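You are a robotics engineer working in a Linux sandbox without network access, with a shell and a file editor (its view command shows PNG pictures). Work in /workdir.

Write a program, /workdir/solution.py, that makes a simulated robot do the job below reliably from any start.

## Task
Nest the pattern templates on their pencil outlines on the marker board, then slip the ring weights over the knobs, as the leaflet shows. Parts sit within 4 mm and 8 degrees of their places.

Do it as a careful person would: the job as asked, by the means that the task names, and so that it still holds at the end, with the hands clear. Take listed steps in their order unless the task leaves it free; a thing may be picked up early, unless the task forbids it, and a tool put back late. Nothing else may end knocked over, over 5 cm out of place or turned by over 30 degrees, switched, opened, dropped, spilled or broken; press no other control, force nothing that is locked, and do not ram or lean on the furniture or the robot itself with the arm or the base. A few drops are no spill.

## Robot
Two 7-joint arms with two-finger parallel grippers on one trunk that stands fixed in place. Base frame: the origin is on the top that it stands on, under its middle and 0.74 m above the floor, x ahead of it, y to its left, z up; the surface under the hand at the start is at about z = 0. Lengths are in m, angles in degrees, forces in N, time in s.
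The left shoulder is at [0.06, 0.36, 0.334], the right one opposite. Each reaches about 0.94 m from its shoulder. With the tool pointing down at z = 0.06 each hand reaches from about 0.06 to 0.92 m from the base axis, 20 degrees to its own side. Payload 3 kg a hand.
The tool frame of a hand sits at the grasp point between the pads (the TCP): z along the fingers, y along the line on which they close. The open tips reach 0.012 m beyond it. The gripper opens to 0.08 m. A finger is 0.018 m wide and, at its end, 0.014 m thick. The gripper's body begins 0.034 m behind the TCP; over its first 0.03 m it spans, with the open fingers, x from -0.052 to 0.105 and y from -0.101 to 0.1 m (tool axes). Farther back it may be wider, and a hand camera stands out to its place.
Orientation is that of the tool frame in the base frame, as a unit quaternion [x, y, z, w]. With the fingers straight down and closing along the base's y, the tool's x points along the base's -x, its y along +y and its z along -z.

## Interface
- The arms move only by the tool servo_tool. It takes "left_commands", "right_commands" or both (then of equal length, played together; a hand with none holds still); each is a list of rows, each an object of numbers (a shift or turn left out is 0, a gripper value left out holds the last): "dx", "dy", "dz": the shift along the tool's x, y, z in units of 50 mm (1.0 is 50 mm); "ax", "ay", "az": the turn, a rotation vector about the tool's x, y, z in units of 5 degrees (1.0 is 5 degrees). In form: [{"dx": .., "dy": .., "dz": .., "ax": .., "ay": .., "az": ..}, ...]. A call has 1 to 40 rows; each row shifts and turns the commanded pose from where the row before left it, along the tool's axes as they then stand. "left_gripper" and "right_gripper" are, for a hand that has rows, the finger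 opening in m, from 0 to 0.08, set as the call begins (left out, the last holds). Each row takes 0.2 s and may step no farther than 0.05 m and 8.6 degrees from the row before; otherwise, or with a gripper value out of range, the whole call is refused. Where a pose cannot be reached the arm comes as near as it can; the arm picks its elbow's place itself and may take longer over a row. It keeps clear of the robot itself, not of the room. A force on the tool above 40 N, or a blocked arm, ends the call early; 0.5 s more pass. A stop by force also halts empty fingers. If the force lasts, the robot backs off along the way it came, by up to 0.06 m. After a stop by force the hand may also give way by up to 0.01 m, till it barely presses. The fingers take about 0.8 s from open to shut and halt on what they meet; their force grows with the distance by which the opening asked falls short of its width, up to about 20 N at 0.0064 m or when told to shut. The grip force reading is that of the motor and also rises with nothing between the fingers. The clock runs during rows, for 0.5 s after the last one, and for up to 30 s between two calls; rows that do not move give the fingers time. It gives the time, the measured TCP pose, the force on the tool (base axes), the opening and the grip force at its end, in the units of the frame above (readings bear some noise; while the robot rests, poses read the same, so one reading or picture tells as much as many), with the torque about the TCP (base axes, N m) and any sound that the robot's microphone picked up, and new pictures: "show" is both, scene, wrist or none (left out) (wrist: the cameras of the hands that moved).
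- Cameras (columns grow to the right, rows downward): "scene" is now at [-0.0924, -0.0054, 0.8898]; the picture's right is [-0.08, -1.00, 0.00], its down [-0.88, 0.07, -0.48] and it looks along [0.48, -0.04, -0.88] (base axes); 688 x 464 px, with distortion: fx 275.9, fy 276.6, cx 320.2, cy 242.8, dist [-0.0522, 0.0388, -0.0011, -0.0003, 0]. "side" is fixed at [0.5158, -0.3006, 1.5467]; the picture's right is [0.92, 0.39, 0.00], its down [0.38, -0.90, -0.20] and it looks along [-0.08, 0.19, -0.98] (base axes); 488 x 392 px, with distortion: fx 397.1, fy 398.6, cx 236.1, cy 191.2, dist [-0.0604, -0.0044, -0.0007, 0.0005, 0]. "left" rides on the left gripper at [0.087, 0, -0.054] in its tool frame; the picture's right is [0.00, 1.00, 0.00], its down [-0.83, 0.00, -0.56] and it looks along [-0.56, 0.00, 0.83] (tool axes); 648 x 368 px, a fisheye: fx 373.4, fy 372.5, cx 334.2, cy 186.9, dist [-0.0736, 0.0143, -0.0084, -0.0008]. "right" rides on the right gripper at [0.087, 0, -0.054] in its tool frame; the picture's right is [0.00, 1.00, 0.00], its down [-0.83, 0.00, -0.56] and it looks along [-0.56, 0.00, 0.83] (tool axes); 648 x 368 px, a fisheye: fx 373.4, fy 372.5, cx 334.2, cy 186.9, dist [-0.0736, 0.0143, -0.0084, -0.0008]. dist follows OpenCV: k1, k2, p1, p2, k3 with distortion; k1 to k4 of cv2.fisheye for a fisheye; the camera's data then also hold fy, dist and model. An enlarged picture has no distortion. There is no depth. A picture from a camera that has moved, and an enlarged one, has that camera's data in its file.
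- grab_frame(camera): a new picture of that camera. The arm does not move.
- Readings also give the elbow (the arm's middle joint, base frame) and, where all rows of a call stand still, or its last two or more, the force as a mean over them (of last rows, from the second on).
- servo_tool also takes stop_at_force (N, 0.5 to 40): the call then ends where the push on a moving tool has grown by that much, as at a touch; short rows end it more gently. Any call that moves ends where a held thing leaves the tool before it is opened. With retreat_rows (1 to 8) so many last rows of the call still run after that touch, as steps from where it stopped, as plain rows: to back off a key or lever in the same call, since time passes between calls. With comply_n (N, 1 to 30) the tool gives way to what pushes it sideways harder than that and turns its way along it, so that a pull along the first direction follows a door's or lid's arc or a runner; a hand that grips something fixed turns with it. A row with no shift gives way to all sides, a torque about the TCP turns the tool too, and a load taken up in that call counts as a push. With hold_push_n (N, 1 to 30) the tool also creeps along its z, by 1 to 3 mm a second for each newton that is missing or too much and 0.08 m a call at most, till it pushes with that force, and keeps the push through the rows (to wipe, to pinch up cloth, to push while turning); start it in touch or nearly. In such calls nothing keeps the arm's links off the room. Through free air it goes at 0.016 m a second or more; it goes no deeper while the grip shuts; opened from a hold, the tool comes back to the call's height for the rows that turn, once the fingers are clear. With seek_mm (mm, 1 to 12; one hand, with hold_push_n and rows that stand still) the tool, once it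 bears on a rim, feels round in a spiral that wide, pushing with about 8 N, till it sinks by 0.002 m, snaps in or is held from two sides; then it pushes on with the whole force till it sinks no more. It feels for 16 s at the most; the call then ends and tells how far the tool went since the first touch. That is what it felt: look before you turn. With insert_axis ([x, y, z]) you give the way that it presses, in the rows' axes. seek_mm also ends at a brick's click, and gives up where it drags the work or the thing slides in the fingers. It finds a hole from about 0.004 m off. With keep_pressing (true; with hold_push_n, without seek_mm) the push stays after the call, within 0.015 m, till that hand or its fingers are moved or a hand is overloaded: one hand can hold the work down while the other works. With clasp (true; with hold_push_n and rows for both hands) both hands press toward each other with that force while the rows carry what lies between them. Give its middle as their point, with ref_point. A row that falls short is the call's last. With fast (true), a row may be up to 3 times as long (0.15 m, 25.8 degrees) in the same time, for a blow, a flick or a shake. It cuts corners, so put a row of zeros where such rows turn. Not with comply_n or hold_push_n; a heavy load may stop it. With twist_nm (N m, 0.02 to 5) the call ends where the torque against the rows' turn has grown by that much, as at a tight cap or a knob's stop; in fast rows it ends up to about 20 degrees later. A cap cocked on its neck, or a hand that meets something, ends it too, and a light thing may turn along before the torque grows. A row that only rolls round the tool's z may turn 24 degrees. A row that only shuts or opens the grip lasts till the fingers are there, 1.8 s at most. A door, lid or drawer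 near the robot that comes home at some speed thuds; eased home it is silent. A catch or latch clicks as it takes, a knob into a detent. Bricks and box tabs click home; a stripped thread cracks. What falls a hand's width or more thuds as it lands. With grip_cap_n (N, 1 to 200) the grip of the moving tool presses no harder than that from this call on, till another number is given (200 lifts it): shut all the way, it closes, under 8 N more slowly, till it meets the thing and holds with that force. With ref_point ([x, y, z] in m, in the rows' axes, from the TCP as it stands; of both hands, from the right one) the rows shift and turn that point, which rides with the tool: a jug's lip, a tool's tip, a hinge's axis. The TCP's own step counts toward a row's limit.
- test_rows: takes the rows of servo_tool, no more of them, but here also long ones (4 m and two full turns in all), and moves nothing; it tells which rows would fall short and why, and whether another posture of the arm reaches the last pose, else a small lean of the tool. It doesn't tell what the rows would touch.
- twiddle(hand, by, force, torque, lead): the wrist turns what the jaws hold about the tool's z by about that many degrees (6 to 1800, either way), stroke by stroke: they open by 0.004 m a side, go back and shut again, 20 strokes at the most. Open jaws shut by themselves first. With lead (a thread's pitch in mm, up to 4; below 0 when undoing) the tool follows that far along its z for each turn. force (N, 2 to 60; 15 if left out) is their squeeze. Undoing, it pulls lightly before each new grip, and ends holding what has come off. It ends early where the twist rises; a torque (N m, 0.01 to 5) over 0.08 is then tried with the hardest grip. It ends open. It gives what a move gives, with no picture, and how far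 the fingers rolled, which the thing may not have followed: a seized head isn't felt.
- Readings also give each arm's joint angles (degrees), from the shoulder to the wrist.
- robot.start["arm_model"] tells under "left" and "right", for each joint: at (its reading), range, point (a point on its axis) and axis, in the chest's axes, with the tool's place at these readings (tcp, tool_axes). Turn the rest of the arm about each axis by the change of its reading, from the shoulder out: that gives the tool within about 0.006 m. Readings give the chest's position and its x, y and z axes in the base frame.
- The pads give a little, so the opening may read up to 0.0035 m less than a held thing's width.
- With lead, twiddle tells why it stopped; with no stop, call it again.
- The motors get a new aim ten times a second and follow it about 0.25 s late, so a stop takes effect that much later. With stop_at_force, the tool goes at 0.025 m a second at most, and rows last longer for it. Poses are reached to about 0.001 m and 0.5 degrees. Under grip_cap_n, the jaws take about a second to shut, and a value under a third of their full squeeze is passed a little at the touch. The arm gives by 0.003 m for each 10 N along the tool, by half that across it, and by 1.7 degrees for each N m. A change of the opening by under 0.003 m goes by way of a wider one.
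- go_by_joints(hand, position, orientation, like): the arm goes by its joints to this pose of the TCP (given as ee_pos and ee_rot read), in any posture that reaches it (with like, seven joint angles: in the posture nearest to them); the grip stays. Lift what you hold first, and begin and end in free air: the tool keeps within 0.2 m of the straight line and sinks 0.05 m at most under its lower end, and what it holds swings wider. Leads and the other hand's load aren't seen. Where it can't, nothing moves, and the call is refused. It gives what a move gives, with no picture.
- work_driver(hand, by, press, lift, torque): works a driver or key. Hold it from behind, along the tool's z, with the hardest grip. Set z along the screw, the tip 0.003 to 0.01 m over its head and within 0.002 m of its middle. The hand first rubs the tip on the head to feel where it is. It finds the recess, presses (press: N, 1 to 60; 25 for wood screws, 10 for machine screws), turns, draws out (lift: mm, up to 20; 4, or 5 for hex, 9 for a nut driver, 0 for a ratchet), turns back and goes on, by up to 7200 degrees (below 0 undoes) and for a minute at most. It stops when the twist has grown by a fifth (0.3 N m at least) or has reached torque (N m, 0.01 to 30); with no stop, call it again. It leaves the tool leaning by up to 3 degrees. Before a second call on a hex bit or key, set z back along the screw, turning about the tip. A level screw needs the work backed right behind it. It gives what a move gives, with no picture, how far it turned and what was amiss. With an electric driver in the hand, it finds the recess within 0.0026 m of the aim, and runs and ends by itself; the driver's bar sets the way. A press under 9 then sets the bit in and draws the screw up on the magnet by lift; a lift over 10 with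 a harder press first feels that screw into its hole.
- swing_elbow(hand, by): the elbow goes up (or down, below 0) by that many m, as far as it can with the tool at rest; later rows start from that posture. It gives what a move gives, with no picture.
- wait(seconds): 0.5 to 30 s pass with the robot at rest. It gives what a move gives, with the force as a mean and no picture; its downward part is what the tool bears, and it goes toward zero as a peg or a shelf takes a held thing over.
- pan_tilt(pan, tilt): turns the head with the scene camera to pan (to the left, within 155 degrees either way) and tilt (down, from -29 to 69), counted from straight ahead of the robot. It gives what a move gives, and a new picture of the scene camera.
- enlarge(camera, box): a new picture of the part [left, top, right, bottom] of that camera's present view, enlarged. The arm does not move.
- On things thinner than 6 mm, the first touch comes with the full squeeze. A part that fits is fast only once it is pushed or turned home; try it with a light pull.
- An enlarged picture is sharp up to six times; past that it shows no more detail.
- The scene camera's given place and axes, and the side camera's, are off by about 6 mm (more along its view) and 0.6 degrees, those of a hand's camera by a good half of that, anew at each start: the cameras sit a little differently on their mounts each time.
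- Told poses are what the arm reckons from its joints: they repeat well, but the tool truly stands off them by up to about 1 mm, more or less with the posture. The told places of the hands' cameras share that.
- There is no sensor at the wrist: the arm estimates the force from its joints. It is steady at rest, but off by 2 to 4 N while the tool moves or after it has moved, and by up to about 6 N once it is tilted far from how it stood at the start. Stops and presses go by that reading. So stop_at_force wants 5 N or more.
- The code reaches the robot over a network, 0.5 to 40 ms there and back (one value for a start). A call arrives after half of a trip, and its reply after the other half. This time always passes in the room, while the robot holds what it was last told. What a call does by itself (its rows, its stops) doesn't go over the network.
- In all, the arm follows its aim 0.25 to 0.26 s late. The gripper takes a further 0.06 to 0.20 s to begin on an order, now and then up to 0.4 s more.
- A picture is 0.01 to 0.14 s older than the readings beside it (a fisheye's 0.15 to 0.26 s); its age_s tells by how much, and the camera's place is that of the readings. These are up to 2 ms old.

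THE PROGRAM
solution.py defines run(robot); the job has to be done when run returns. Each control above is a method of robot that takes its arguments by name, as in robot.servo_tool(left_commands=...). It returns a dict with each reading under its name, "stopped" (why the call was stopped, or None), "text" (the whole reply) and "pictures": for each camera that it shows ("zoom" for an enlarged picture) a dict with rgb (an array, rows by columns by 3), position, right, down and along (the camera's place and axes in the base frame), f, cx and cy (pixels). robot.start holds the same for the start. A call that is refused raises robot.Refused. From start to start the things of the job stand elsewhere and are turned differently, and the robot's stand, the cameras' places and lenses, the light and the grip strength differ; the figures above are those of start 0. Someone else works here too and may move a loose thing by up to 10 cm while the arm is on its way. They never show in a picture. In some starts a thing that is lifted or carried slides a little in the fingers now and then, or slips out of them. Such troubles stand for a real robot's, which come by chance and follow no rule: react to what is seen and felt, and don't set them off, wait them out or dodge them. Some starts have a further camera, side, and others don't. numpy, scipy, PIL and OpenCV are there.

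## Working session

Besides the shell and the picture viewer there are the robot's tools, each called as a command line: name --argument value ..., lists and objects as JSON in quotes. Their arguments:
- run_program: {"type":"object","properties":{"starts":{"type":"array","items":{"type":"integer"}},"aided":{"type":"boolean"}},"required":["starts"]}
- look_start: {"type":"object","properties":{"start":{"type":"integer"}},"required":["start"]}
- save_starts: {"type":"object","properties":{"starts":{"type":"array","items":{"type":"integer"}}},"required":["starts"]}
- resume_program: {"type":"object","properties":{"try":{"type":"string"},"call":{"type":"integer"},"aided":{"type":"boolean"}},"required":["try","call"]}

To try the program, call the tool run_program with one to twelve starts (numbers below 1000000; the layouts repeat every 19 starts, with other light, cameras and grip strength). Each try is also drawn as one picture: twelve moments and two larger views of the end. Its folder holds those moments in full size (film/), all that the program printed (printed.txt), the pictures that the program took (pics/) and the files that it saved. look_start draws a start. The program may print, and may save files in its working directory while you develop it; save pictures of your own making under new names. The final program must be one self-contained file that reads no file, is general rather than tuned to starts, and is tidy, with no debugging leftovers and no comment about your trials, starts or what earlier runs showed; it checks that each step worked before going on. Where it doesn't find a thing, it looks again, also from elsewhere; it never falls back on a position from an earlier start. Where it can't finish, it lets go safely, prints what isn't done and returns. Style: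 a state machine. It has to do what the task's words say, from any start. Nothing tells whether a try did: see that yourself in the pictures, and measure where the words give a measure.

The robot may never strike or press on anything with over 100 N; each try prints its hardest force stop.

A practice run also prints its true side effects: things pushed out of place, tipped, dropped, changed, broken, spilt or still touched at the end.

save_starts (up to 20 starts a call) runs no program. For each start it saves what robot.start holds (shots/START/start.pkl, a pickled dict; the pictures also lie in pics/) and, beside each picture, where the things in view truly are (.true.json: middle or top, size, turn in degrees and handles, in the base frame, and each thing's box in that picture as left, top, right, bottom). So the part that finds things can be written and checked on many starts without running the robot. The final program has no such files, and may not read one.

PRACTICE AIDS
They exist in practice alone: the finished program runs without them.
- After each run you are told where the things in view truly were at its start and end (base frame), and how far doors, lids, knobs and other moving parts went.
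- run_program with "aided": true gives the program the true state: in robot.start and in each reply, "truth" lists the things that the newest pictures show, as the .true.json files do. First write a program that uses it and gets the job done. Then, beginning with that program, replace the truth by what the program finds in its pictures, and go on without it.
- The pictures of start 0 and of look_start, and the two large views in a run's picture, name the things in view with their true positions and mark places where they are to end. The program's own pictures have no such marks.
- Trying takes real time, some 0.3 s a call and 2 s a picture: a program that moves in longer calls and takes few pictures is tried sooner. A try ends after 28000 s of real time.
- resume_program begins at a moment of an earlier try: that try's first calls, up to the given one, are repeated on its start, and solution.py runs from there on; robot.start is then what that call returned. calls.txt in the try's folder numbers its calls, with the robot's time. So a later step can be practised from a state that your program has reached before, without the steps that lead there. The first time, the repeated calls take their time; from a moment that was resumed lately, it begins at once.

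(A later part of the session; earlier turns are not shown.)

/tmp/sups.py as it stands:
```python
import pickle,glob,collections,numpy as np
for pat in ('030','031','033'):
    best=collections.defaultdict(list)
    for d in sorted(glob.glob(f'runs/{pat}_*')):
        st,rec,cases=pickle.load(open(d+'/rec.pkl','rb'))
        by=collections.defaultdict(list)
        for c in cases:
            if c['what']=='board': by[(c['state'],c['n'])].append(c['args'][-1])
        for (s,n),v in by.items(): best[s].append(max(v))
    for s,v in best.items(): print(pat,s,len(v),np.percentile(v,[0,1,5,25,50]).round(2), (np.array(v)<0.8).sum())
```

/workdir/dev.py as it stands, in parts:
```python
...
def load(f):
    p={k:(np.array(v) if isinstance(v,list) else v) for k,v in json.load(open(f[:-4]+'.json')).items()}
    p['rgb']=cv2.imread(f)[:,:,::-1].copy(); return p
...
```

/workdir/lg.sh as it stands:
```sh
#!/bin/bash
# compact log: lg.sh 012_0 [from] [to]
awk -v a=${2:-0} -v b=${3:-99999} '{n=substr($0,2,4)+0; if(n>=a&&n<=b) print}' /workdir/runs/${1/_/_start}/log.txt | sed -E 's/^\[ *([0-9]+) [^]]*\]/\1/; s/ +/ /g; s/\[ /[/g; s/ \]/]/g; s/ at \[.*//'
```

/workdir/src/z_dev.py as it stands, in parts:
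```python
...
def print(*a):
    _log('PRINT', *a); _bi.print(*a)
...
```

run_program --starts '[30030,30036,30037,30038,30039,30040,30041,30042,30043,30044,30045,30046]'

```text
start 30030: the program ran to its end; ended at 1135 s after 694 calls; force stops 0; side effects: none; picture: runs/034_start30030/film.png
truly, at the start (base frame, m): marker board middle [0.342, -0.09, 0.007], turned -90.0 degrees; pocket flap template middle [0.266, 0.319, 0.021], turned -89.0 degrees; pocket flap template middle [0.268, 0.165, 0.021], turned 91.0 degrees; diamond gusset template middle [0.387, -0.352, 0.021], turned 78.0 degrees; vent gusset template middle [0.283, -0.287, 0.021], turned -60.0 degrees; vent gusset template middle [0.208, -0.637, 0.015], turned 121.0 degrees; pocket flap template middle [0.352, 0.321, 0.021], turned 91.0 degrees; pocket flap template middle [0.355, 0.167, 0.021], turned -89.0 degrees; cuff template middle [0.174, -0.47, 0.015], turned 109.0 degrees; zip guard template middle [0.316, -0.512, 0.021], turned -142.0 degrees; placket template middle [0.457, -0.368, 0.021], turned -90.0 degrees; sleeve tab template middle [0.457, -0.522, 0.021], turned -90.0 degrees; ring weight middle [0.568, 0.237, 0.007], turned -76.0 degrees; ring weight middle [0.541, 0.374, 0.007], turned -57.0 degrees; ring weight middle [0.456, 0.151, 0.013], turned -145.0 degrees; ring weight middle [0.601, 0.14, 0.007], turned -19.0 degrees
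truly, at the end (base frame, m): marker board middle [0.342, -0.09, 0.007], turned -90.0 degrees; pocket flap template middle [0.32, -0.158, 0.024], turned -90.0 degrees; pocket flap template middle [0.26, -0.021, 0.024], turned 90.0 degrees; diamond gusset template middle [0.289, -0.089, 0.024], turned 90.0 degrees; vent gusset template middle [0.29, 0.032, 0.024], turned 90.0 degrees; vent gusset template middle [0.289, -0.212, 0.024], turned -90.0 degrees; pocket flap template middle [0.321, -0.022, 0.024], turned -90.0 degrees; pocket flap template middle [0.259, -0.158, 0.024], turned 90.0 degrees; cuff template middle [0.383, -0.045, 0.024], turned -90.0 degrees; zip guard template middle [0.381, -0.181, 0.024], turned -90.0 degrees; placket template middle [0.435, -0.039, 0.024], turned -90.0 degrees; sleeve tab template middle [0.434, -0.167, 0.024], turned -90.0 degrees; ring weight middle [0.259, -0.022, 0.02], turned -78.0 degrees; ring weight middle [0.259, -0.158, 0.02], turned -78.0 degrees; ring weight middle [0.321, -0.022, 0.02], turned -175.0 degrees; ring weight middle [0.382, -0.045, 0.02], turned -109.0 degrees
SET_DOWN: the board is not where it was
CARRY: the left arm did not finish its move (stopped (left hand): the held thing left the tool; the commanded pose is now the measured one)
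SET_DOWN: the sleeve tab does not go into its place
RELEASE: the placket does not sit in its place
CARRY: the left arm did not finish its move (stopped (left hand): the held thing left the tool; the commanded pose is now the measured one)
APPROACH: the ring weight is not where it was
All parts are in place.

start 30036: the program ran to its end; ended at 810 s after 529 calls; force stops 0; side effects: none; picture: runs/034_start30036/film.png
truly, at the start (base frame, m): marker board middle [0.283, -0.004, 0.007], turned 176.0 degrees; pocket flap template middle [0.275, 0.422, 0.021], turned -90.0 degrees; pocket flap template middle [0.275, 0.268, 0.021], turned 90.0 degrees; diamond gusset template middle [0.156, -0.246, 0.015], turned 143.0 degrees; vent gusset template middle [0.297, -0.19, 0.021], turned 83.0 degrees; vent gusset template middle [0.625, -0.434, 0.015], turned -58.0 degrees; pocket flap template middle [0.362, 0.422, 0.021], turned 90.0 degrees; pocket flap template middle [0.362, 0.268, 0.021], turned -90.0 degrees; cuff template middle [0.368, -0.272, 0.021], turned -90.0 degrees; zip guard template middle [0.276, -0.535, 0.015], turned -30.0 degrees; placket template middle [0.457, -0.268, 0.021], turned -90.0 degrees; sleeve tab template middle [0.423, -0.515, 0.015], turned 179.0 degrees; ring weight middle [0.571, 0.289, 0.007], turned 2.0 degrees; ring weight middle [0.585, 0.541, 0.007], turned -169.0 degrees; ring weight middle [0.649, 0.44, 0.007], turned -171.0 degrees; ring weight middle [0.435, 0.321, 0.013], turned -108.0 degrees
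truly, at the end (base frame, m): marker board middle [0.283, -0.004, 0.007], turned 176.0 degrees; pocket flap template middle [0.216, 0.023, 0.024], turned 176.0 degrees; pocket flap template middle [0.352, 0.012, 0.024], turned 176.0 degrees; diamond gusset template middle [0.286, 0.048, 0.024], turned 176.0 degrees; vent gusset template middle [0.165, 0.056, 0.024], turned 176.0 degrees; vent gusset template middle [0.408, 0.039, 0.024], turned -4.0 degrees; pocket flap template middle [0.221, 0.083, 0.024], turned -5.0 degrees; pocket flap template middle [0.357, 0.073, 0.024], turned -4.0 degrees; cuff template middle [0.325, -0.048, 0.024], turned 176.0 degrees; zip guard template middle [0.189, -0.037, 0.024], turned 176.0 degrees; placket template middle [0.326, -0.1, 0.024], turned 176.0 degrees; sleeve tab template middle [0.199, -0.09, 0.024], turned 176.0 degrees; ring weight middle [0.221, 0.083, 0.02], turned -109.0 degrees; ring weight middle [0.325, -0.048, 0.02], turned -120.0 degrees; ring weight middle [0.353, 0.012, 0.02], turned 114.0 degrees; ring weight middle [0.357, 0.074, 0.02], turned -142.0 degrees
GRASP: the left arm did not finish its move (stopped in row 8 (left hand): the held thing left the tool; the commanded pose is now the measured one)
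CARRY: the left arm did not finish its move (stopped (left hand): the held thing left the tool; the commanded pose is now the measured one)
SET_DOWN: the ring weight has shifted in the fingers
All parts are in place.

start 30037: the program ran to its end; ended at 725 s after 450 calls; force stops 0; side effects: none; picture: runs/034_start30037/film.png
truly, at the start (base frame, m): marker board middle [0.305, -0.09, 0.007], turned -90.0 degrees; pocket flap template middle [0.225, 0.322, 0.021], turned -90.0 degrees; pocket flap template middle [0.225, 0.168, 0.021], turned 90.0 degrees; diamond gusset template middle [0.383, -0.329, 0.021], turned 92.0 degrees; vent gusset template middle [0.104, -0.241, 0.015], turned -143.0 degrees; vent gusset template middle [0.276, -0.348, 0.021], turned -87.0 degrees; pocket flap template middle [0.312, 0.322, 0.021], turned 90.0 degrees; pocket flap template middle [0.389, 0.464, 0.015], turned 177.0 degrees; cuff template middle [0.4, -0.64, 0.015], turned -4.0 degrees; zip guard template middle [0.318, -0.533, 0.021], turned -90.0 degrees; placket template middle [0.358, -0.415, 0.021], turned -174.0 degrees; sleeve tab template middle [0.531, -0.495, 0.015], turned -121.0 degrees; ring weight middle [0.618, 0.187, 0.007], turned -40.0 degrees; ring weight middle [0.592, 0.27, 0.007], turned 106.0 degrees; ring weight middle [0.519, 0.47, 0.007], turned -21.0 degrees; ring weight middle [0.411, 0.212, 0.013], turned -58.0 degrees
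truly, at the end (base frame, m): marker board middle [0.305, -0.09, 0.007], turned -90.0 degrees; pocket flap template middle [0.284, -0.022, 0.024], turned -90.0 degrees; pocket flap template middle [0.223, -0.022, 0.024], turned 90.0 degrees; diamond gusset template middle [0.253, -0.091, 0.024], turned 0.0 degrees; vent gusset template middle [0.253, -0.212, 0.024], turned -90.0 degrees; vent gusset template middle [0.253, 0.032, 0.024], turned 90.0 degrees; pocket flap template middle [0.222, -0.159, 0.024], turned 90.0 degrees; pocket flap template middle [0.284, -0.159, 0.024], turned -90.0 degrees; cuff template middle [0.346, -0.045, 0.024], turned -90.0 degrees; zip guard template middle [0.345, -0.181, 0.024], turned -90.0 degrees; placket template middle [0.397, -0.039, 0.024], turned -90.0 degrees; sleeve tab template middle [0.396, -0.167, 0.024], turned -90.0 degrees; ring weight middle [0.346, -0.046, 0.02], turned 161.0 degrees; ring weight middle [0.222, -0.159, 0.02], turned 46.0 degrees; ring weight middle [0.284, -0.022, 0.02], turned -101.0 degrees; ring weight middle [0.223, -0.021, 0.02], turned -107.0 degrees
All parts are in place.

start 30038: the program ran to its end; ended at 702 s after 453 calls; force stops 0; side effects: none; picture: runs/034_start30038/film.png
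truly, at the start (base frame, m): marker board middle [0.311, 0.11, 0.007], turned 176.0 degrees; pocket flap template middle [0.306, 0.505, 0.021], turned -174.0 degrees; pocket flap template middle [0.275, 0.368, 0.021], turned 90.0 degrees; diamond gusset template middle [0.528, -0.2, 0.015], turned 93.0 degrees; vent gusset template middle [0.094, -0.103, 0.015], turned -168.0 degrees; vent gusset template middle [0.506, -0.416, 0.015], turned 124.0 degrees; pocket flap template middle [0.623, 0.452, 0.015], turned 87.0 degrees; pocket flap template middle [0.409, 0.325, 0.021], turned 3.0 degrees; cuff template middle [0.368, -0.172, 0.021], turned -90.0 degrees; zip guard template middle [0.284, -0.333, 0.021], turned -106.0 degrees; placket template middle [0.457, -0.168, 0.021], turned -90.0 degrees; sleeve tab template middle [0.137, -0.234, 0.015], turned 101.0 degrees; ring weight middle [0.462, 0.478, 0.013], turned -99.0 degrees; ring weight middle [0.551, 0.653, 0.007], turned 116.0 degrees; ring weight middle [0.385, 0.662, 0.007], turned 114.0 degrees; ring weight middle [0.537, 0.374, 0.007], turned -52.0 degrees
truly, at the end (base frame, m): marker board middle [0.311, 0.11, 0.007], turned 176.0 degrees; pocket flap template middle [0.381, 0.126, 0.024], turned 176.0 degrees; pocket flap template middle [0.244, 0.136, 0.024], turned 176.0 degrees; diamond gusset template middle [0.315, 0.162, 0.024], turned 176.0 degrees; vent gusset template middle [0.193, 0.171, 0.024], turned 176.0 degrees; vent gusset template middle [0.437, 0.153, 0.024], turned -4.0 degrees; pocket flap template middle [0.25, 0.198, 0.024], turned -4.0 degrees; pocket flap template middle [0.386, 0.188, 0.024], turned -5.0 degrees; cuff template middle [0.354, 0.066, 0.024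], turned 176.0 degrees; zip guard template middle [0.218, 0.077, 0.024], turned 176.0 degrees; placket template middle [0.356, 0.015, 0.024], turned 176.0 degrees; sleeve tab template middle [0.227, 0.023, 0.024], turned 176.0 degrees; ring weight middle [0.386, 0.187, 0.02], turned -154.0 degrees; ring weight middle [0.244, 0.137, 0.02], turned 82.0 degrees; ring weight middle [0.355, 0.067, 0.02], turned 50.0 degrees; ring weight middle [0.381, 0.127, 0.02], turned -126.0 degrees
All parts are in place.

start 30039: the program ran to its end; ended at 868 s after 557 calls; force stops 0; side effects: none; picture: runs/034_start30039/film.png
truly, at the start (base frame, m): marker board middle [0.334, 0.011, 0.007], turned 165.0 degrees; pocket flap template middle [0.634, 0.416, 0.015], turned 94.0 degrees; pocket flap template middle [0.275, 0.268, 0.021], turned 90.0 degrees; diamond gusset template middle [0.271, -0.285, 0.021], turned -4.0 degrees; vent gusset template middle [0.177, -0.43, 0.015], turned 125.0 degrees; vent gusset template middle [0.276, -0.423, 0.021], turned 57.0 degrees; pocket flap template middle [0.362, 0.422, 0.021], turned 90.0 degrees; pocket flap template middle [0.362, 0.268, 0.021], turned -90.0 degrees; cuff template middle [0.368, -0.272, 0.021], turned -90.0 degrees; zip guard template middle [0.587, -0.449, 0.015], turned 87.0 degrees; placket template middle [0.457, -0.268, 0.021], turned -90.0 degrees; sleeve tab template middle [0.4, -0.544, 0.015], turned -161.0 degrees; ring weight middle [0.453, 0.459, 0.013], turned -90.0 degrees; ring weight middle [0.267, 0.449, 0.013], turned -86.0 degrees; ring weight middle [0.464, 0.56, 0.007], turned -76.0 degrees; ring weight middle [0.452, 0.371, 0.013], turned 1.0 degrees
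truly, at the end (base frame, m): marker board middle [0.334, 0.011, 0.007], turned 165.0 degrees; pocket flap template middle [0.421, 0.074, 0.024], turned -14.0 degrees; pocket flap template middle [0.273, 0.049, 0.024], turned 165.0 degrees; diamond gusset template middle [0.347, 0.062, 0.024], turned 165.0 degrees; vent gusset template middle [0.229, 0.093, 0.024], turned 166.0 degrees; vent gusset template middle [0.466, 0.03, 0.024], turned -14.0 degrees; pocket flap template middle [0.406, 0.015, 0.024], turned 165.0 degrees; pocket flap template middle [0.289, 0.108, 0.024], turned -15.0 degrees; cuff template middle [0.368, -0.039, 0.024], turned 165.0 degrees; zip guard template middle [0.236, -0.005, 0.024], turned 165.0 degrees; placket template middle [0.361, -0.091, 0.024], turned 165.0 degrees; sleeve tab template middle [0.236, -0.059, 0.024], turned 165.0 degrees; ring weight middle [0.289, 0.108, 0.02], turned -114.0 degrees; ring weight middle [0.274, 0.049, 0.02], turned 160.0 degrees; ring weight middle [0.406, 0.015, 0.02], turned -150.0 degrees; ring weight middle [0.421, 0.074, 0.02], turned -63.0 degrees
APPROACH: the pocket flap is not where it was
GRASP: the pocket flap is not in the fingers
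GRASP: the pocket flap is not in the fingers
All parts are in place.

start 30040: the program ran to its end; ended at 658 s after 433 calls; force stops 0; side effects: none; picture: runs/034_start30040/film.png
truly, at the start (base frame, m): marker board middle [0.355, -0.09, 0.007], turned -90.0 degrees; pocket flap template middle [0.275, 0.322, 0.021], turned -90.0 degrees; pocket flap template middle [0.194, 0.155, 0.015], turned 89.0 degrees; diamond gusset template middle [0.167, -0.208, 0.015], turned 10.0 degrees; vent gusset template middle [0.135, -0.605, 0.015], turned -70.0 degrees; vent gusset template middle [0.555, -0.496, 0.015], turned 27.0 degrees; pocket flap template middle [0.393, 0.357, 0.021], turned -175.0 degrees; pocket flap template middle [0.362, 0.168, 0.021], turned -90.0 degrees; cuff template middle [0.368, -0.372, 0.021], turned -90.0 degrees; zip guard template middle [0.358, -0.522, 0.021], turned -169.0 degrees; placket template middle [0.457, -0.368, 0.021], turned -90.0 degrees; sleeve tab template middle [0.457, -0.522, 0.021], turned -90.0 degrees; ring weight middle [0.435, 0.207, 0.013], turned -159.0 degrees; ring weight middle [0.521, 0.212, 0.007], turned 158.0 degrees; ring weight middle [0.641, 0.276, 0.007], turned -58.0 degrees; ring weight middle [0.287, 0.211, 0.013], turned -117.0 degrees
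truly, at the end (base frame, m): marker board middle [0.355, -0.09, 0.007], turned -90.0 degrees; pocket flap template middle [0.334, -0.158, 0.024], turned -90.0 degrees; pocket flap template middle [0.333, -0.023, 0.024], turned -90.0 degrees; diamond gusset template middle [0.304, -0.09, 0.024], turned 0.0 degrees; vent gusset template middle [0.303, -0.212, 0.024], turned -90.0 degrees; vent gusset template middle [0.303, 0.032, 0.024], turned 91.0 degrees; pocket flap template middle [0.272, -0.023, 0.024], turned 91.0 degrees; pocket flap template middle [0.272, -0.16, 0.024], turned 89.0 degrees; cuff template middle [0.395, -0.044, 0.024], turned -90.0 degrees; zip guard template middle [0.395, -0.18, 0.024], turned -90.0 degrees; placket template middle [0.447, -0.039, 0.024], turned -90.0 degrees; sleeve tab template middle [0.447, -0.167, 0.024], turned -90.0 degrees; ring weight middle [0.272, -0.023, 0.02], turned 172.0 degrees; ring weight middle [0.333, -0.024, 0.02], turned 128.0 degrees; ring weight middle [0.272, -0.16, 0.02], turned -117.0 degrees; ring weight middle [0.334, -0.158, 0.02], turned 53.0 degrees
All parts are in place.

start 30041: the program ran to its end; ended at 731 s after 492 calls; force stops 0; side effects: none; picture: runs/034_start30041/film.png
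truly, at the start (base frame, m): marker board middle [0.305, 0.06, 0.007], turned -90.0 degrees; pocket flap template middle [0.225, 0.472, 0.021], turned -90.0 degrees; pocket flap template middle [0.225, 0.318, 0.021], turned 90.0 degrees; diamond gusset template middle [0.116, -0.097, 0.015], turned -32.0 degrees; vent gusset template middle [0.513, -0.365, 0.015], turned 174.0 degrees; vent gusset template middle [0.212, -0.203, 0.021], turned 9.0 degrees; pocket flap template middle [0.312, 0.472, 0.021], turned 90.0 degrees; pocket flap template middle [0.335, 0.315, 0.021], turned 90.0 degrees; cuff template middle [0.318, -0.222, 0.021], turned -90.0 degrees; zip guard template middle [0.512, -0.207, 0.015], turned 178.0 degrees; placket template middle [0.407, -0.218, 0.021], turned -90.0 degrees; sleeve tab template middle [0.407, -0.372, 0.021], turned -90.0 degrees; ring weight middle [0.472, 0.425, 0.007], turned -115.0 degrees; ring weight middle [0.515, 0.348, 0.007], turned -33.0 degrees; ring weight middle [0.592, 0.457, 0.007], turned -165.0 degrees; ring weight middle [0.404, 0.352, 0.013], turned -92.0 degrees
truly, at the end (base frame, m): marker board middle [0.305, 0.06, 0.007], turned -90.0 degrees; pocket flap template middle [0.284, 0.128, 0.024], turned -90.0 degrees; pocket flap template middle [0.284, -0.009, 0.024], turned -90.0 degrees; diamond gusset template middle [0.253, 0.06, 0.024], turned -90.0 degrees; vent gusset template middle [0.253, 0.182, 0.024], turned 91.0 degrees; vent gusset template middle [0.253, -0.062, 0.024], turned -90.0 degrees; pocket flap template middle [0.223, -0.009, 0.024], turned 90.0 degrees; pocket flap template middle [0.223, 0.129, 0.024], turned 90.0 degrees; cuff template middle [0.345, 0.106, 0.024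], turned -90.0 degrees; zip guard template middle [0.345, -0.031, 0.024], turned -90.0 degrees; placket template middle [0.398, 0.111, 0.024], turned -90.0 degrees; sleeve tab template middle [0.397, -0.017, 0.024], turned -90.0 degrees; ring weight middle [0.284, 0.128, 0.02], turned -135.0 degrees; ring weight middle [0.223, -0.009, 0.02], turned -143.0 degrees; ring weight middle [0.284, -0.009, 0.02], turned 165.0 degrees; ring weight middle [0.222, 0.129, 0.02], turned -142.0 degrees
APPROACH: the vent gusset is not where it was
All parts are in place.

start 30042: the program ran to its end; ended at 681 s after 427 calls; force stops 0; side effects: none; picture: runs/034_start30042/film.png
truly, at the start (base frame, m): marker board middle [0.343, -0.092, 0.007], turned -91.0 degrees; pocket flap template middle [0.275, 0.322, 0.021], turned -90.0 degrees; pocket flap template middle [0.275, 0.168, 0.021], turned 90.0 degrees; diamond gusset template middle [0.263, -0.395, 0.021], turned 50.0 degrees; vent gusset template middle [0.424, -0.561, 0.021], turned -67.0 degrees; vent gusset template middle [0.323, -0.519, 0.021], turned -155.0 degrees; pocket flap template middle [0.362, 0.322, 0.021], turned 90.0 degrees; pocket flap template middle [0.362, 0.168, 0.021], turned -90.0 degrees; cuff template middle [0.368, -0.372, 0.021], turned -90.0 degrees; zip guard template middle [0.313, -0.646, 0.015], turned -169.0 degrees; placket template middle [0.457, -0.368, 0.021], turned -90.0 degrees; sleeve tab template middle [0.654, -0.442, 0.015], turned 122.0 degrees; ring weight middle [0.415, 0.471, 0.007], turned 131.0 degrees; ring weight middle [0.111, 0.216, 0.007], turned -18.0 degrees; ring weight middle [0.438, 0.15, 0.013], turned 124.0 degrees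; ring weight middle [0.557, 0.177, 0.007], turned -152.0 degrees
truly, at the end (base frame, m): marker board middle [0.343, -0.092, 0.007], turned -91.0 degrees; pocket flap template middle [0.321, -0.16, 0.024], turned -91.0 degrees; pocket flap template middle [0.261, -0.022, 0.024], turned 90.0 degrees; diamond gusset template middle [0.29, -0.091, 0.024], turned 90.0 degrees; vent gusset template middle [0.292, 0.031, 0.024], turned 90.0 degrees; vent gusset template middle [0.289, -0.213, 0.024], turned -90.0 degrees; pocket flap template middle [0.322, -0.023, 0.024], turned -91.0 degrees; pocket flap template middle [0.259, -0.159, 0.024], turned 89.0 degrees; cuff template middle [0.384, -0.046, 0.024], turned -90.0 degrees; zip guard template middle [0.382, -0.183, 0.024], turned -91.0 degrees; placket template middle [0.435, -0.042, 0.024], turned -91.0 degrees; sleeve tab template middle [0.433, -0.17, 0.024], turned -90.0 degrees; ring weight middle [0.321, -0.023, 0.02], turned 46.0 degrees; ring weight middle [0.383, -0.046, 0.02], turned 21.0 degrees; ring weight middle [0.261, -0.022, 0.02], turned 104.0 degrees; ring weight middle [0.259, -0.159, 0.02], turned -162.0 degrees
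All parts are in place.

start 30043: the program ran to its end; ended at 662 s after 438 calls; force stops 0; side effects: none; picture: runs/034_start30043/film.png
truly, at the start (base frame, m): marker board middle [0.331, -0.077, 0.007], turned 3.0 degrees; pocket flap template middle [0.593, 0.251, 0.015], turned -95.0 degrees; pocket flap template middle [0.275, 0.168, 0.021], turned 90.0 degrees; diamond gusset template middle [0.266, -0.554, 0.021], turned -12.0 degrees; vent gusset template middle [0.1, -0.47, 0.015], turned 30.0 degrees; vent gusset template middle [0.568, -0.438, 0.015], turned 88.0 degrees; pocket flap template middle [0.164, 0.227, 0.015], turned -97.0 degrees; pocket flap template middle [0.362, 0.168, 0.021], turned -90.0 degrees; cuff template middle [0.368, -0.372, 0.021], turned -90.0 degrees; zip guard template middle [0.368, -0.533, 0.021], turned -90.0 degrees; placket template middle [0.457, -0.368, 0.021], turned -90.0 degrees; sleeve tab template middle [0.457, -0.522, 0.021], turned -90.0 degrees; ring weight middle [0.453, 0.114, 0.013], turned -33.0 degrees; ring weight middle [0.585, 0.433, 0.007], turned 171.0 degrees; ring weight middle [0.298, 0.281, 0.013], turned 75.0 degrees; ring weight middle [0.445, 0.276, 0.013], turned 27.0 degrees
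truly, at the end (base frame, m): marker board middle [0.331, -0.077, 0.007], turned 3.0 degrees; pocket flap template middle [0.266, -0.163, 0.024], turned -177.0 degrees; pocket flap template middle [0.264, -0.102, 0.024], turned 3.0 degrees; diamond gusset template middle [0.333, -0.129, 0.024], turned 93.0 degrees; vent gusset template middle [0.456, -0.122, 0.024], turned 3.0 degrees; vent gusset template middle [0.211, -0.134, 0.024], turned -177.0 degrees; pocket flap template middle [0.4, -0.094, 0.024], turned 3.0 degrees; pocket flap template middle [0.403, -0.155, 0.024], turned -177.0 degrees; cuff template middle [0.282, -0.04, 0.024], turned 3.0 degrees; zip guard template middle [0.42, -0.032, 0.024], turned 3.0 degrees; placket template middle [0.275, 0.012, 0.024], turned 3.0 degrees; sleeve tab template middle [0.404, 0.018, 0.024], turned 3.0 degrees; ring weight middle [0.281, -0.04, 0.02], turned -80.0 degrees; ring weight middle [0.263, -0.102, 0.02], turned 123.0 degrees; ring weight middle [0.401, -0.095, 0.02], turned -82.0 degrees; ring weight middle [0.266, -0.162, 0.02], turned 10.0 degrees
All parts are in place.

start 30044: the program ran to its end; ended at 965 s after 611 calls; force stops 0; side effects: none; picture: runs/034_start30044/film.png
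truly, at the start (base frame, m): marker board middle [0.331, 0.159, 0.007], turned -92.0 degrees; pocket flap template middle [0.225, 0.572, 0.021], turned -90.0 degrees; pocket flap template middle [0.225, 0.418, 0.021], turned 90.0 degrees; diamond gusset template middle [0.108, -0.099, 0.015], turned 7.0 degrees; vent gusset template middle [0.572, -0.203, 0.015], turned -163.0 degrees; vent gusset template middle [0.221, -0.301, 0.021], turned -127.0 degrees; pocket flap template middle [0.312, 0.572, 0.021], turned 90.0 degrees; pocket flap template middle [0.348, 0.412, 0.021], turned -92.0 degrees; cuff template middle [0.318, -0.122, 0.021], turned -90.0 degrees; zip guard template middle [0.106, -0.229, 0.015], turned 95.0 degrees; placket template middle [0.407, -0.118, 0.021], turned -90.0 degrees; sleeve tab template middle [0.407, -0.272, 0.021], turned -90.0 degrees; ring weight middle [0.396, 0.72, 0.007], turned 160.0 degrees; ring weight middle [0.118, 0.585, 0.007], turned -13.0 degrees; ring weight middle [0.564, 0.602, 0.007], turned -167.0 degrees; ring weight middle [0.415, 0.399, 0.013], turned 89.0 degrees
truly, at the end (base frame, m): marker board middle [0.331, 0.159, 0.007], turned -92.0 degrees; pocket flap template middle [0.246, 0.094, 0.024], turned 88.0 degrees; pocket flap template middle [0.307, 0.092, 0.024], turned -93.0 degrees; diamond gusset template middle [0.279, 0.161, 0.024], turned -3.0 degrees; vent gusset template middle [0.285, 0.283, 0.024], turned 88.0 degrees; vent gusset template middle [0.274, 0.039, 0.024], turned -92.0 degrees; pocket flap template middle [0.251, 0.231, 0.024], turned 88.0 degrees; pocket flap template middle [0.312, 0.228, 0.024], turned -93.0 degrees; cuff template middle [0.372, 0.204, 0.024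], turned -93.0 degrees; zip guard template middle [0.367, 0.066, 0.024], turned -92.0 degrees; placket template middle [0.425, 0.207, 0.024], turned -92.0 degrees; sleeve tab template middle [0.42, 0.078, 0.024], turned -93.0 degrees; ring weight middle [0.306, 0.092, 0.02], turned -121.0 degrees; ring weight middle [0.25, 0.231, 0.02], turned -83.0 degrees; ring weight middle [0.246, 0.093, 0.02], turned 91.0 degrees; ring weight middle [0.312, 0.228, 0.02], turned 53.0 degrees
APPROACH: the pocket flap is not where it was
SET_DOWN: the vent gusset has shifted in the fingers
SET_DOWN: the vent gusset has shifted in the fingers
GRASP: the zip guard is not in the fingers
SET_DOWN: the ring weight has shifted in the fingers
All parts are in place.

start 30045: the program ran to its end; ended at 770 s after 501 calls; force stops 0; side effects: none; picture: runs/034_start30045/film.png
truly, at the start (base frame, m): marker board middle [0.345, 0.106, 0.007], turned -93.0 degrees; pocket flap template middle [0.275, 0.522, 0.021], turned -90.0 degrees; pocket flap template middle [0.275, 0.368, 0.021], turned 90.0 degrees; diamond gusset template middle [0.333, -0.101, 0.021], turned 8.0 degrees; vent gusset template middle [0.34, -0.312, 0.021], turned 44.0 degrees; vent gusset template middle [0.119, -0.115, 0.015], turned -75.0 degrees; pocket flap template middle [0.362, 0.522, 0.021], turned 90.0 degrees; pocket flap template middle [0.362, 0.368, 0.021], turned -90.0 degrees; cuff template middle [0.638, -0.231, 0.015], turned -102.0 degrees; zip guard template middle [0.075, -0.234, 0.015], turned 34.0 degrees; placket template middle [0.258, -0.165, 0.021], turned 91.0 degrees; sleeve tab template middle [0.457, -0.322, 0.021], turned -90.0 degrees; ring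 weight middle [0.428, 0.652, 0.007], turned -123.0 degrees; ring weight middle [0.447, 0.442, 0.013], turned 156.0 degrees; ring weight middle [0.549, 0.543, 0.007], turned 145.0 degrees; ring weight middle [0.59, 0.443, 0.007], turned -89.0 degrees
truly, at the end (base frame, m): marker board middle [0.345, 0.106, 0.007], turned -93.0 degrees; pocket flap template middle [0.327, 0.175, 0.024], turned -93.0 degrees; pocket flap template middle [0.32, 0.038, 0.024], turned -93.0 degrees; diamond gusset template middle [0.292, 0.109, 0.024], turned -2.0 degrees; vent gusset template middle [0.297, 0.231, 0.024], turned 87.0 degrees; vent gusset template middle [0.288, -0.014, 0.024], turned -92.0 degrees; pocket flap template middle [0.266, 0.178, 0.024], turned 88.0 degrees; pocket flap template middle [0.259, 0.041, 0.024], turned 87.0 degrees; cuff template middle [0.386, 0.151, 0.024], turned -93.0 degrees; zip guard template middle [0.38, 0.014, 0.024], turned -92.0 degrees; placket template middle [0.439, 0.154, 0.024], turned -93.0 degrees; sleeve tab template middle [0.433, 0.026, 0.024], turned -92.0 degrees; ring weight middle [0.387, 0.152, 0.02], turned -106.0 degrees; ring weight middle [0.259, 0.041, 0.02], turned 93.0 degrees; ring weight middle [0.328, 0.175, 0.02], turned 93.0 degrees; ring weight middle [0.32, 0.038, 0.02], turned -151.0 degrees
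APPROACH: the placket is not where it was
All parts are in place.

start 30046: the program ran to its end; ended at 742 s after 461 calls; force stops 0; side effects: none; picture: runs/034_start30046/film.png
truly, at the start (base frame, m): marker board middle [0.337, 0.166, 0.007], turned -92.0 degrees; pocket flap template middle [0.225, 0.572, 0.021], turned -90.0 degrees; pocket flap template middle [0.087, 0.54, 0.015], turned -87.0 degrees; diamond gusset template middle [0.11, -0.066, 0.015], turned 143.0 degrees; vent gusset template middle [0.198, -0.181, 0.021], turned -50.0 degrees; vent gusset template middle [0.525, -0.376, 0.015], turned 111.0 degrees; pocket flap template middle [0.312, 0.572, 0.021], turned 90.0 degrees; pocket flap template middle [0.388, 0.449, 0.021], turned 89.0 degrees; cuff template middle [0.318, -0.122, 0.021], turned -90.0 degrees; zip guard template middle [0.314, -0.297, 0.021], turned 176.0 degrees; placket template middle [0.407, -0.118, 0.021], turned -90.0 degrees; sleeve tab template middle [0.407, -0.272, 0.021], turned -90.0 degrees; ring weight middle [0.574, 0.575, 0.007], turned -25.0 degrees; ring weight middle [0.361, 0.721, 0.007], turned -140.0 degrees; ring weight middle [0.232, 0.4, 0.013], turned 130.0 degrees; ring weight middle [0.508, 0.464, 0.007], turned 169.0 degrees
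truly, at the end (base frame, m): marker board middle [0.337, 0.166, 0.007], turned -92.0 degrees; pocket flap template middle [0.318, 0.235, 0.024], turned -92.0 degrees; pocket flap template middle [0.313, 0.099, 0.024], turned -92.0 degrees; diamond gusset template middle [0.285, 0.168, 0.024], turned 88.0 degrees; vent gusset template middle [0.281, 0.045, 0.024], turned -92.0 degrees; vent gusset template middle [0.288, 0.289, 0.024], turned 88.0 degrees; pocket flap template middle [0.253, 0.1, 0.024], turned 88.0 degrees; pocket flap template middle [0.257, 0.237, 0.024], turned 88.0 degrees; cuff template middle [0.379, 0.21, 0.024], turned -92.0 degrees; zip guard template middle [0.374, 0.073, 0.024], turned -92.0 degrees; placket template middle [0.432, 0.214, 0.024], turned -92.0 degrees; sleeve tab template middle [0.426, 0.085, 0.024], turned -91.0 degrees; ring weight middle [0.253, 0.1, 0.02], turned 173.0 degrees; ring weight middle [0.313, 0.098, 0.02], turned -82.0 degrees; ring weight middle [0.319, 0.235, 0.02], turned 118.0 degrees; ring weight middle [0.257, 0.237, 0.02], turned 77.0 degrees
APPROACH: the pocket flap is not where it was
All parts are in place.
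```

```bash
cd /workdir; for d in runs/034_*; do grep -h "CAL " $d/log.txt | cut -c28-200; done; cat lf.sh; grep -n PRINT runs/034_start30030/log.txt | cut -c1-160; sed -i "s/('030','031','033')/sys.argv[1:]/; s/^import pickle/import sys,pickle/" /tmp/sups.py; python3 /tmp/sups.py 034
```

```text
  CAL [342.1  -89.72   0.  ] [ -0.    -0.   -90.24] err 0.05 mount [2.42 1.6  6.04] [ 0.28 -0.07  0.24] [0.03 0.02]
  CAL [341.94 -90.59   0.  ] [  0.    -0.   -91.41] err 0.09 mount [ 1.68 -0.09 -7.46] [-0.17 -0.23  1.1 ] [ 0.06 -0.01]
  CAL [282.04  -3.44  -0.  ] [ -0.    -0.   175.82] err 0.07 mount [3.94 0.75 3.36] [ 0.22  0.1  -0.05] [0.13 0.11]
  CAL [283.12  -4.54   0.  ] [  0.     0.   176.04] err 0.11 mount [ 3.37 -1.55 -5.68] [-0.18  0.   -0.4 ] [0.09 0.08]
  CAL [305.31 -89.23   0.  ] [ -0.     0.   -89.72] err 0.08 mount [-0.29 -3.5   5.42] [-0.19  0.28  0.34] [ 0.06 -0.06]
  CAL [303.83 -90.49   0.  ] [ -0.    -0.   -89.99] err 0.07 mount [-0.07 -0.   -4.41] [-0.04 -0.34  0.59] [-0.14 -0.11]
  CAL [311.46 110.14  -0.  ] [ -0.     0.   175.49] err 0.05 mount [-1.68  1.14  0.47] [0.07 0.05 0.04] [-0.   -0.02]
  CAL [311.59 110.24   0.  ] [ -0.     0.   175.59] err 0.05 mount [-0.35 -0.96 -5.13] [ 0.06 -0.04 -0.22] [ 0.07 -0.  ]
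  CAL [334.77  11.11  -0.  ] [ -0.    -0.   165.57] err 0.05 mount [-0.51  4.24  3.28] [-0.27  0.13 -0.02] [-0.2 -0.2]
  CAL [333.68  10.7    0.  ] [ -0.    -0.   165.31] err 0.04 mount [ 0.37 -0.46 -4.59] [ 0.03  0.42 -0.1 ] [-0.04 -0.03]
  CAL [355.04 -90.24   0.  ] [ -0.    -0.   -90.03] err 0.05 mount [ 1.04 -1.09  0.51] [ 0.23  0.13 -0.07] [-0.15 -0.1 ]
  CAL [354.74 -90.19  -0.  ] [ -0.    -0.   -90.11] err 0.05 mount [1.29 2.84 5.47] [-0.08  0.19 -0.34] [0.09 0.01]
  CAL [304.87  59.97   0.  ] [ -0.  -0. -90.] err 0.06 mount [ 2.95 -0.09 -5.02] [-0.17 -0.19 -0.02] [-0.03 -0.05]
  CAL [304.82  60.02   0.  ] [ -0.    -0.   -89.96] err 0.06 mount [-0.85 -0.63 -0.01] [-0.25  0.15  0.29] [0.1  0.08]
  CAL [342.6  -91.93   0.  ] [ -0.    -0.   -90.64] err 0.05 mount [-0.99  0.07  3.52] [-0.19 -0.22  0.56] [0.08 0.09]
  CAL [342.3 -92.    0. ] [ -0.    -0.   -90.77] err 0.06 mount [1.3  0.95 8.3 ] [-0.17 -0.25 -0.36] [-0.04 -0.05]
  CAL [330.59 -76.54   0.  ] [ 0.   -0.    2.78] err 0.05 mount [3.1  0.55 6.2 ] [-0.   -0.11  0.13] [-0.09 -0.15]
  CAL [330.89 -76.91  -0.  ] [-0.   -0.    2.78] err 0.06 mount [0.2  1.92 6.92] [ 0.04 -0.13 -0.4 ] [ 0.06 -0.01]
  CAL [330.67 158.84   0.  ] [ -0.    -0.   -92.01] err 0.09 mount [-4.68 -0.73  9.69] [ 0.07  0.31 -0.46] [-0.26 -0.28]
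  CAL [330.44 158.47   0.  ] [ -0.    -0.   -92.49] err 0.07 mount [-2.7  -3.48 -1.29] [-0.23 -0.37  0.2 ] [-0.24 -0.23]
  CAL [344.49 105.59   0.  ] [ -0.     0.   -92.86] err 0.05 mount [1.14 0.68 6.17] [ 0.09 -0.09  0.44] [-0.12 -0.07]
  CAL [344.75 105.96  -0.  ] [ -0.    -0.   -92.65] err 0.07 mount [-0.45  4.99 -5.53] [-0.17 -0.38  0.1 ] [0.46 0.32]
  CAL [336.37 166.35  -0.  ] [  0.     0.   -91.87] err 0.10 mount [-0.09  1.14 -5.29] [ 0.22 -0.34 -0.29] [0.31 0.2 ]
  CAL [337.17 165.59  -0.  ] [  0.    -0.   -91.84] err 0.06 mount [ 2.13 -0.    5.36] [ 0.07  0.2  -0.33] [0.14 0.13]
#!/bin/bash
# plans, measures and troubles with positions: lf.sh run [from to]
awk -v a=${2:-0} -v b=${3:-99999} '{s=$0; sub(/^\[ */,"",s); n=s+0; if(n>=a&&n<=b) print}' /workdir/runs/${1/_/_start}/log.txt | grep "measure\|PLAN\|PRINT\|LOOSE\|out of reach\|False" | grep -v "measure.*NONE" | sed -E 's/^\[ *([0-9]+) [^]]*\]/\1/; s/ +/ /g; s/\[ /[/g; s/ \]/]/g; s/(\.[0-9])[0-9]([] ])/\1\2/g; s/ d \[[^]]*\] \[[^]]*\]//; s/; the commanded.*//; s/did not finish its move//' | cut -c1-170
106:[102   143s r 314 c  49] PRINT SET_DOWN: the board is not where it was
171:[163   247s r 433 c  63] PRINT CARRY: the left arm did not finish its move (stopped (left hand): the held thing left the tool; the commanded pose is now the
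419:[401   643s r 880 c 136] PRINT SET_DOWN: the sleeve tab does not go into its place
499:[458   733s r 980 c 156] PRINT RELEASE: the placket does not sit in its place
610:[540   891s r1123 c 200] PRINT CARRY: the left arm did not finish its move (stopped (left hand): the held thing left the tool; the commanded pose is now the
655:[572   939s r1169 c 216] PRINT APPROACH: the ring weight is not where it was
811:[694  1135s r1335 c 246] PRINT All parts are in place.
034 SURVEY 38 [0.88 0.89 0.9  0.94 0.99] 0
034 CALIBRATE 120 [0.58 0.63 0.79 0.94 0.96] 7
034 SET_DOWN 332 [0.72 0.78 0.81 0.9  0.95] 8
034 RELEASE 193 [0.71 0.78 0.83 0.9  0.94] 4
034 INSPECT 39 [0.89 0.89 0.9  0.92 0.93] 0
```

```bash
cd /workdir && ./lg.sh 034_30030 | sed -n '8,42p;88,135p' | grep -v "recognise" | cut -c1-200
```

```text
10 CALIBRATE
12 board v12 sup 1.00 d [-0.64 2.31 4.85] [0.28 -0.08 0.14]
13 go left [312.15 -46.65 223.59] [58. 2. 0. 132. -0. 56. 0.] dq 5.9
15 board v15 sup 0.96 d [-4.54 -1.98 5.03] [0.04 -0.24 0.14]
16 go left [335.8 -95.4 114.14] [45. 19. 12. 129. 11. 34. 69.] dq 0.4
18 board v18 sup 1.00 d [-0.54 -0.84 4.87] [0.36 0.19 0.19]
19 go left [345.31 -89.5 114.14] [71. 19. -12. 129. -11. 34. -69.] dq 3.1
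21 board v21 sup 0.96 d [-7.16 1.73 4.93] [-0.49 -0.25 0.15]
22 go left [344.86 -97.52 114.14] [65. 17. -6. 136. -0. 16. -169.] dq 1.6
24 board v24 sup 0.96 d [-2.79 4.64 4.92] [-0.45 0.26 0.14]
24 CAL [342.1 -89.72 0.] [-0. -0. -90.24] err 0.05 mount [2.42 1.6 6.04] [0.28 -0.07 0.24] [0.03 0.02]
24 CALIBRATE
26 board v26 sup 0.58 d [0.54 -0.74 -7.56] [0.06 0.05 0.12]
26 board v26 sup 0.58 d [0.59 -10.74 -7.56] [0.06 0.05 0.12]
26 board v26 sup 0.58 d [9.23 -5.7 -7.56] [0.06 0.05 0.12]
26 board v26 sup 0.58 d [9.18 4.3 -7.56] [0.06 0.05 0.12]
26 board v26 sup 0.58 d [0.5 9.26 -7.56] [0.06 0.05 0.12]
26 board v26 sup 0.58 d [-8.14 4.22 -7.56] [0.06 0.05 0.12]
26 board v26 sup 0.58 d [-8.09 -5.78 -7.56] [0.06 0.05 0.12]
27 go left [379.7 294. 439.27] [2. -28. 6. 128. 5. 101. 7.] dq 0.5
29 go right [360.09 -72.49 228.88] [44. 3. -0. 128. 0. 79. 0.] dq 7.8
31 board v31 sup 0.99 d [1.19 -0.09 -7.91] [0.05 -0.09 0.01]
32 go right [337.52 -86.36 114.14] [11. 1. 32. 156. 21. 26. 61.] dq 24.6
34 board v34 sup 0.89 d [3.16 1.55 -7.22] [-0.23 -0.23 -0.11]
35 go right [345.26 -94.44 114.14] [76. 1. -32. 156. -21. 26. -61.] dq 15.2
37 board v37 sup 0.95 d [-1.94 -0.92 -7.41] [-0.01 0.08 -0.17]
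38 go right [363.23 -75.59 111.42] [43. 4. -0. 153. 0. 22. -171.] dq 8.5
40 board v40 sup 0.88 d [2.97 -4.06 -6.75] [-0.26 0.16 -0.15]
40 CAL [341.94 -90.59 0.] [0. -0. -91.41] err 0.09 mount [1.68 -0.09 -7.46] [-0.17 -0.23 1.1] [0.06 -0.01]
40 SURVEY
41 go right [379.7 -466. 439.27] [-14. -27. -0. 127. -5. 100. -15.] dq 1.1
48 board v48 sup 1.00 d [-2.44 7.36 0.07] [0.17 -0.05 0.13]
48 board [349.36 -88.29 0.] [0. 0. -91.28] leaflet [525.99 -122. 0.] [0. 0. -0.21] table [749.63 523.47] 2
48 FIND_PARTS
90 PLAN pocket flap right cost 0.56 lean 0 from [268.61 165.62 6.] to [268.42 -17.96] slot [68. 28. 0. 123. 0. 29. 67.]
90 APPROACH
92 go right [417.72 -309.11 394.05] [5. -21. 3. 129. -0. 93. -3.] dq 0.3
93 go right [268.61 165.62 71.8] [68. 28. 0. 123. 0. 29. 67.] dq 0.2
95 measure v95 pocket flap [1.0, 0.42] face 1.00 c 1.00 d [-0.77 -0.5 -0.] [-0. -0. -1.22]
95 GRASP
98 CARRY
100 go right [268.58 -17.96 91.7] [60. 6. -1. 156. -0. 18. 60.] dq 1.2
100 SET_DOWN
102 load v102 sup 0.96 d [0.07 -0.26 -0.04] [-0. -0.04 0.03]
102 board v102 sup 0.31 d [4.03 -2.76 -0.2] [0.06 -0. -0.15]
102 board v102 sup 0.71 d [0.04 -4.95 -0.15] [-0. 0.07 -0.05]
102 board v102 sup 0.28 d [0.33 0.19 -0.05] [0.03 0.01 -0.04]
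102 board v102 sup 0.21 d [-2.78 5.28 -0.06] [-0.09 0.11 -0.02]
102 board v102 sup 0.72 d [8.5 0.2 -0.1] [-0.02 0.06 -0.05]
102 board v102 sup 0.72 d [-0.23 4.97 -0.1] [-0.02 0.06 -0.06]
102 board v102 sup 0.71 d [-8.69 -0.19 -0.15] [-0.01 0.07 -0.06]
102 board v102 sup 0.23 d [4.62 4.96 -0.05] [0.02 0. 0.]
102 PRINT SET_DOWN: the board is not where it was
102 RECOVER
104 CARRY
105 go right [469.36 -408.41 100.87] [-6. 6. -1. 154. -0. 20. 70.] dq 0.6
106 go right [598.05 -517.89 91.74] [-16. 25. -0. 125. -0. 31. 64.] dq 1.1
106 SET_ASIDE
107 RELEASE
109 arrival [0.79 0.13 -1.] [-0.07 -0.09 -0.09]
109 CHOOSE
109 PLAN pocket flap right cost 0.48 lean 12 from [598.13 -517.98 0.] to [268.42 -17.96] slot [-18. 31. 1. 115. 0. 47. 3.]
109 APPROACH
111 go right [598.13 -517.98 73.45] [-18. 31. 1. 115. 0. 47. 3.] dq 0.1
113 measure v113 pocket flap [1.0, 0.5] face 1.00 c 1.00 d [0.05 -0.12 0.] [-0. -0. -0.02]
113 GRASP
116 CARRY
118 go right [459.07 -423.14 100.32] [-8. 8. -2. 148. 10. 35. 19.] dq 0.9
119 go right [268.38 -17.91 94.1] [60. 9. -1. 148. -0. 36. 0.] dq 4.8
119 SET_DOWN
121 load v121 sup 1.00 d [0.39 -0.1 -0.06] [0. -0.05 -0.07]
121 board v121 sup 0.24 d [3.9 2.2 -0.08] [0.03 -0.04 -0.21]
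121 board v121 sup 0.24 d [0.06 0.01 -0.06] [0.03 -0.04 -0.01]
121 board v121 sup 0.05 d [0.25 0. -0.02] [0.01 -0.01 0.03]
121 board v121 sup 0.20 d [-2.17 -4.77 -0.03] [0.01 0.01 -0.04]
121 board v121 sup 0.73 d [-0. -5.58 0.14] [0. 0.05 -0.03]
121 board v121 sup 0.99 d [-0.24 -0.8 0.12] [0.06 0.03 -0.01]
121 LOAD vs goal [3.84 -8.34 63.92] [0.18 0.05 0.02] misfit 9.12 w 13.2 F 1.1
125 load v125 sup 1.00 d [-0.17 0.21 -0.02] [0.01 -0.01 0.]
125 board v125 sup 0.93 d [0.15 0.22 0.16] [0.06 0.05 -0.]
125 LOAD vs goal [0.41 0.31 0.18] [0.09 0.14 0.02] misfit 0.54 w 13.2 F 1.3
126 SETTLE True 3 [-0.39 -0.27 0.1] [-0.31 0.1 -0.12] h 0.2
```

```bash
cd /workdir && cat > /tmp/s3.py <<'E'
import pickle,glob,collections,numpy as np
for d in sorted(glob.glob('runs/034_*')):
    st,rec,cases=pickle.load(open(d+'/rec.pkl','rb'))
    by=collections.defaultdict(list)
    for c in cases:
        if c['what']=='board' and c['state']=='CALIBRATE': by[c['n']].append(c['args'][-1])
    print(d[-5:],{n:round(float(max(v)),2) for n,v in by.items()})
E
python3 /tmp/s3.py
```

```text
30030 {12: 1.0, 15: 0.96, 18: 1.0, 21: 0.96, 24: 0.96, 26: 0.58, 31: 0.99, 34: 0.89, 37: 0.95, 40: 0.88}
30036 {12: 1.0, 15: 1.0, 18: 0.97, 21: 0.97, 24: 0.97, 26: 0.78, 32: 0.99, 35: 0.93, 38: 0.91, 41: 0.9}
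30037 {12: 1.0, 15: 0.97, 18: 1.0, 21: 0.96, 24: 0.96, 26: 0.66, 31: 0.93, 34: 0.99, 37: 0.96, 40: 0.94}
30038 {12: 1.0, 15: 0.92, 18: 0.96, 21: 0.97, 24: 0.94, 26: 0.87, 31: 0.95, 34: 0.92, 37: 0.96, 40: 0.97}
30039 {12: 1.0, 15: 1.0, 18: 0.96, 21: 0.97, 24: 0.94, 26: 0.8, 31: 0.94, 34: 0.91, 37: 0.94, 40: 0.98}
30040 {12: 1.0, 15: 0.96, 18: 1.0, 21: 0.96, 24: 0.96, 26: 0.62, 31: 0.93, 34: 0.99, 37: 0.96, 40: 0.96}
30041 {12: 0.99, 15: 0.95, 18: 0.98, 21: 0.95, 24: 0.95, 26: 0.79, 31: 0.96, 34: 1.0, 37: 0.96, 40: 0.96}
30042 {12: 1.0, 15: 0.95, 18: 1.0, 21: 0.96, 24: 0.96, 26: 0.66, 31: 0.96, 34: 0.99, 37: 0.96, 40: 0.97}
30043 {12: 0.96, 15: 0.94, 18: 0.96, 21: 0.96, 24: 0.99, 26: 0.75, 31: 0.92, 34: 0.96, 37: 1.0, 40: 0.94}
30044 {12: 1.0, 15: 0.96, 18: 0.99, 21: 0.96, 24: 0.93, 26: 0.99, 31: 0.95, 34: 1.0, 37: 0.96, 40: 0.96}
30045 {12: 1.0, 15: 0.94, 18: 0.98, 21: 0.95, 24: 0.96, 26: 0.87, 31: 1.0, 34: 0.92, 37: 0.96, 40: 0.91}
30046 {12: 1.0, 15: 0.95, 18: 1.0, 21: 0.96, 24: 0.96, 26: 0.99, 31: 0.95, 34: 1.0, 37: 0.96, 40: 0.96}
```

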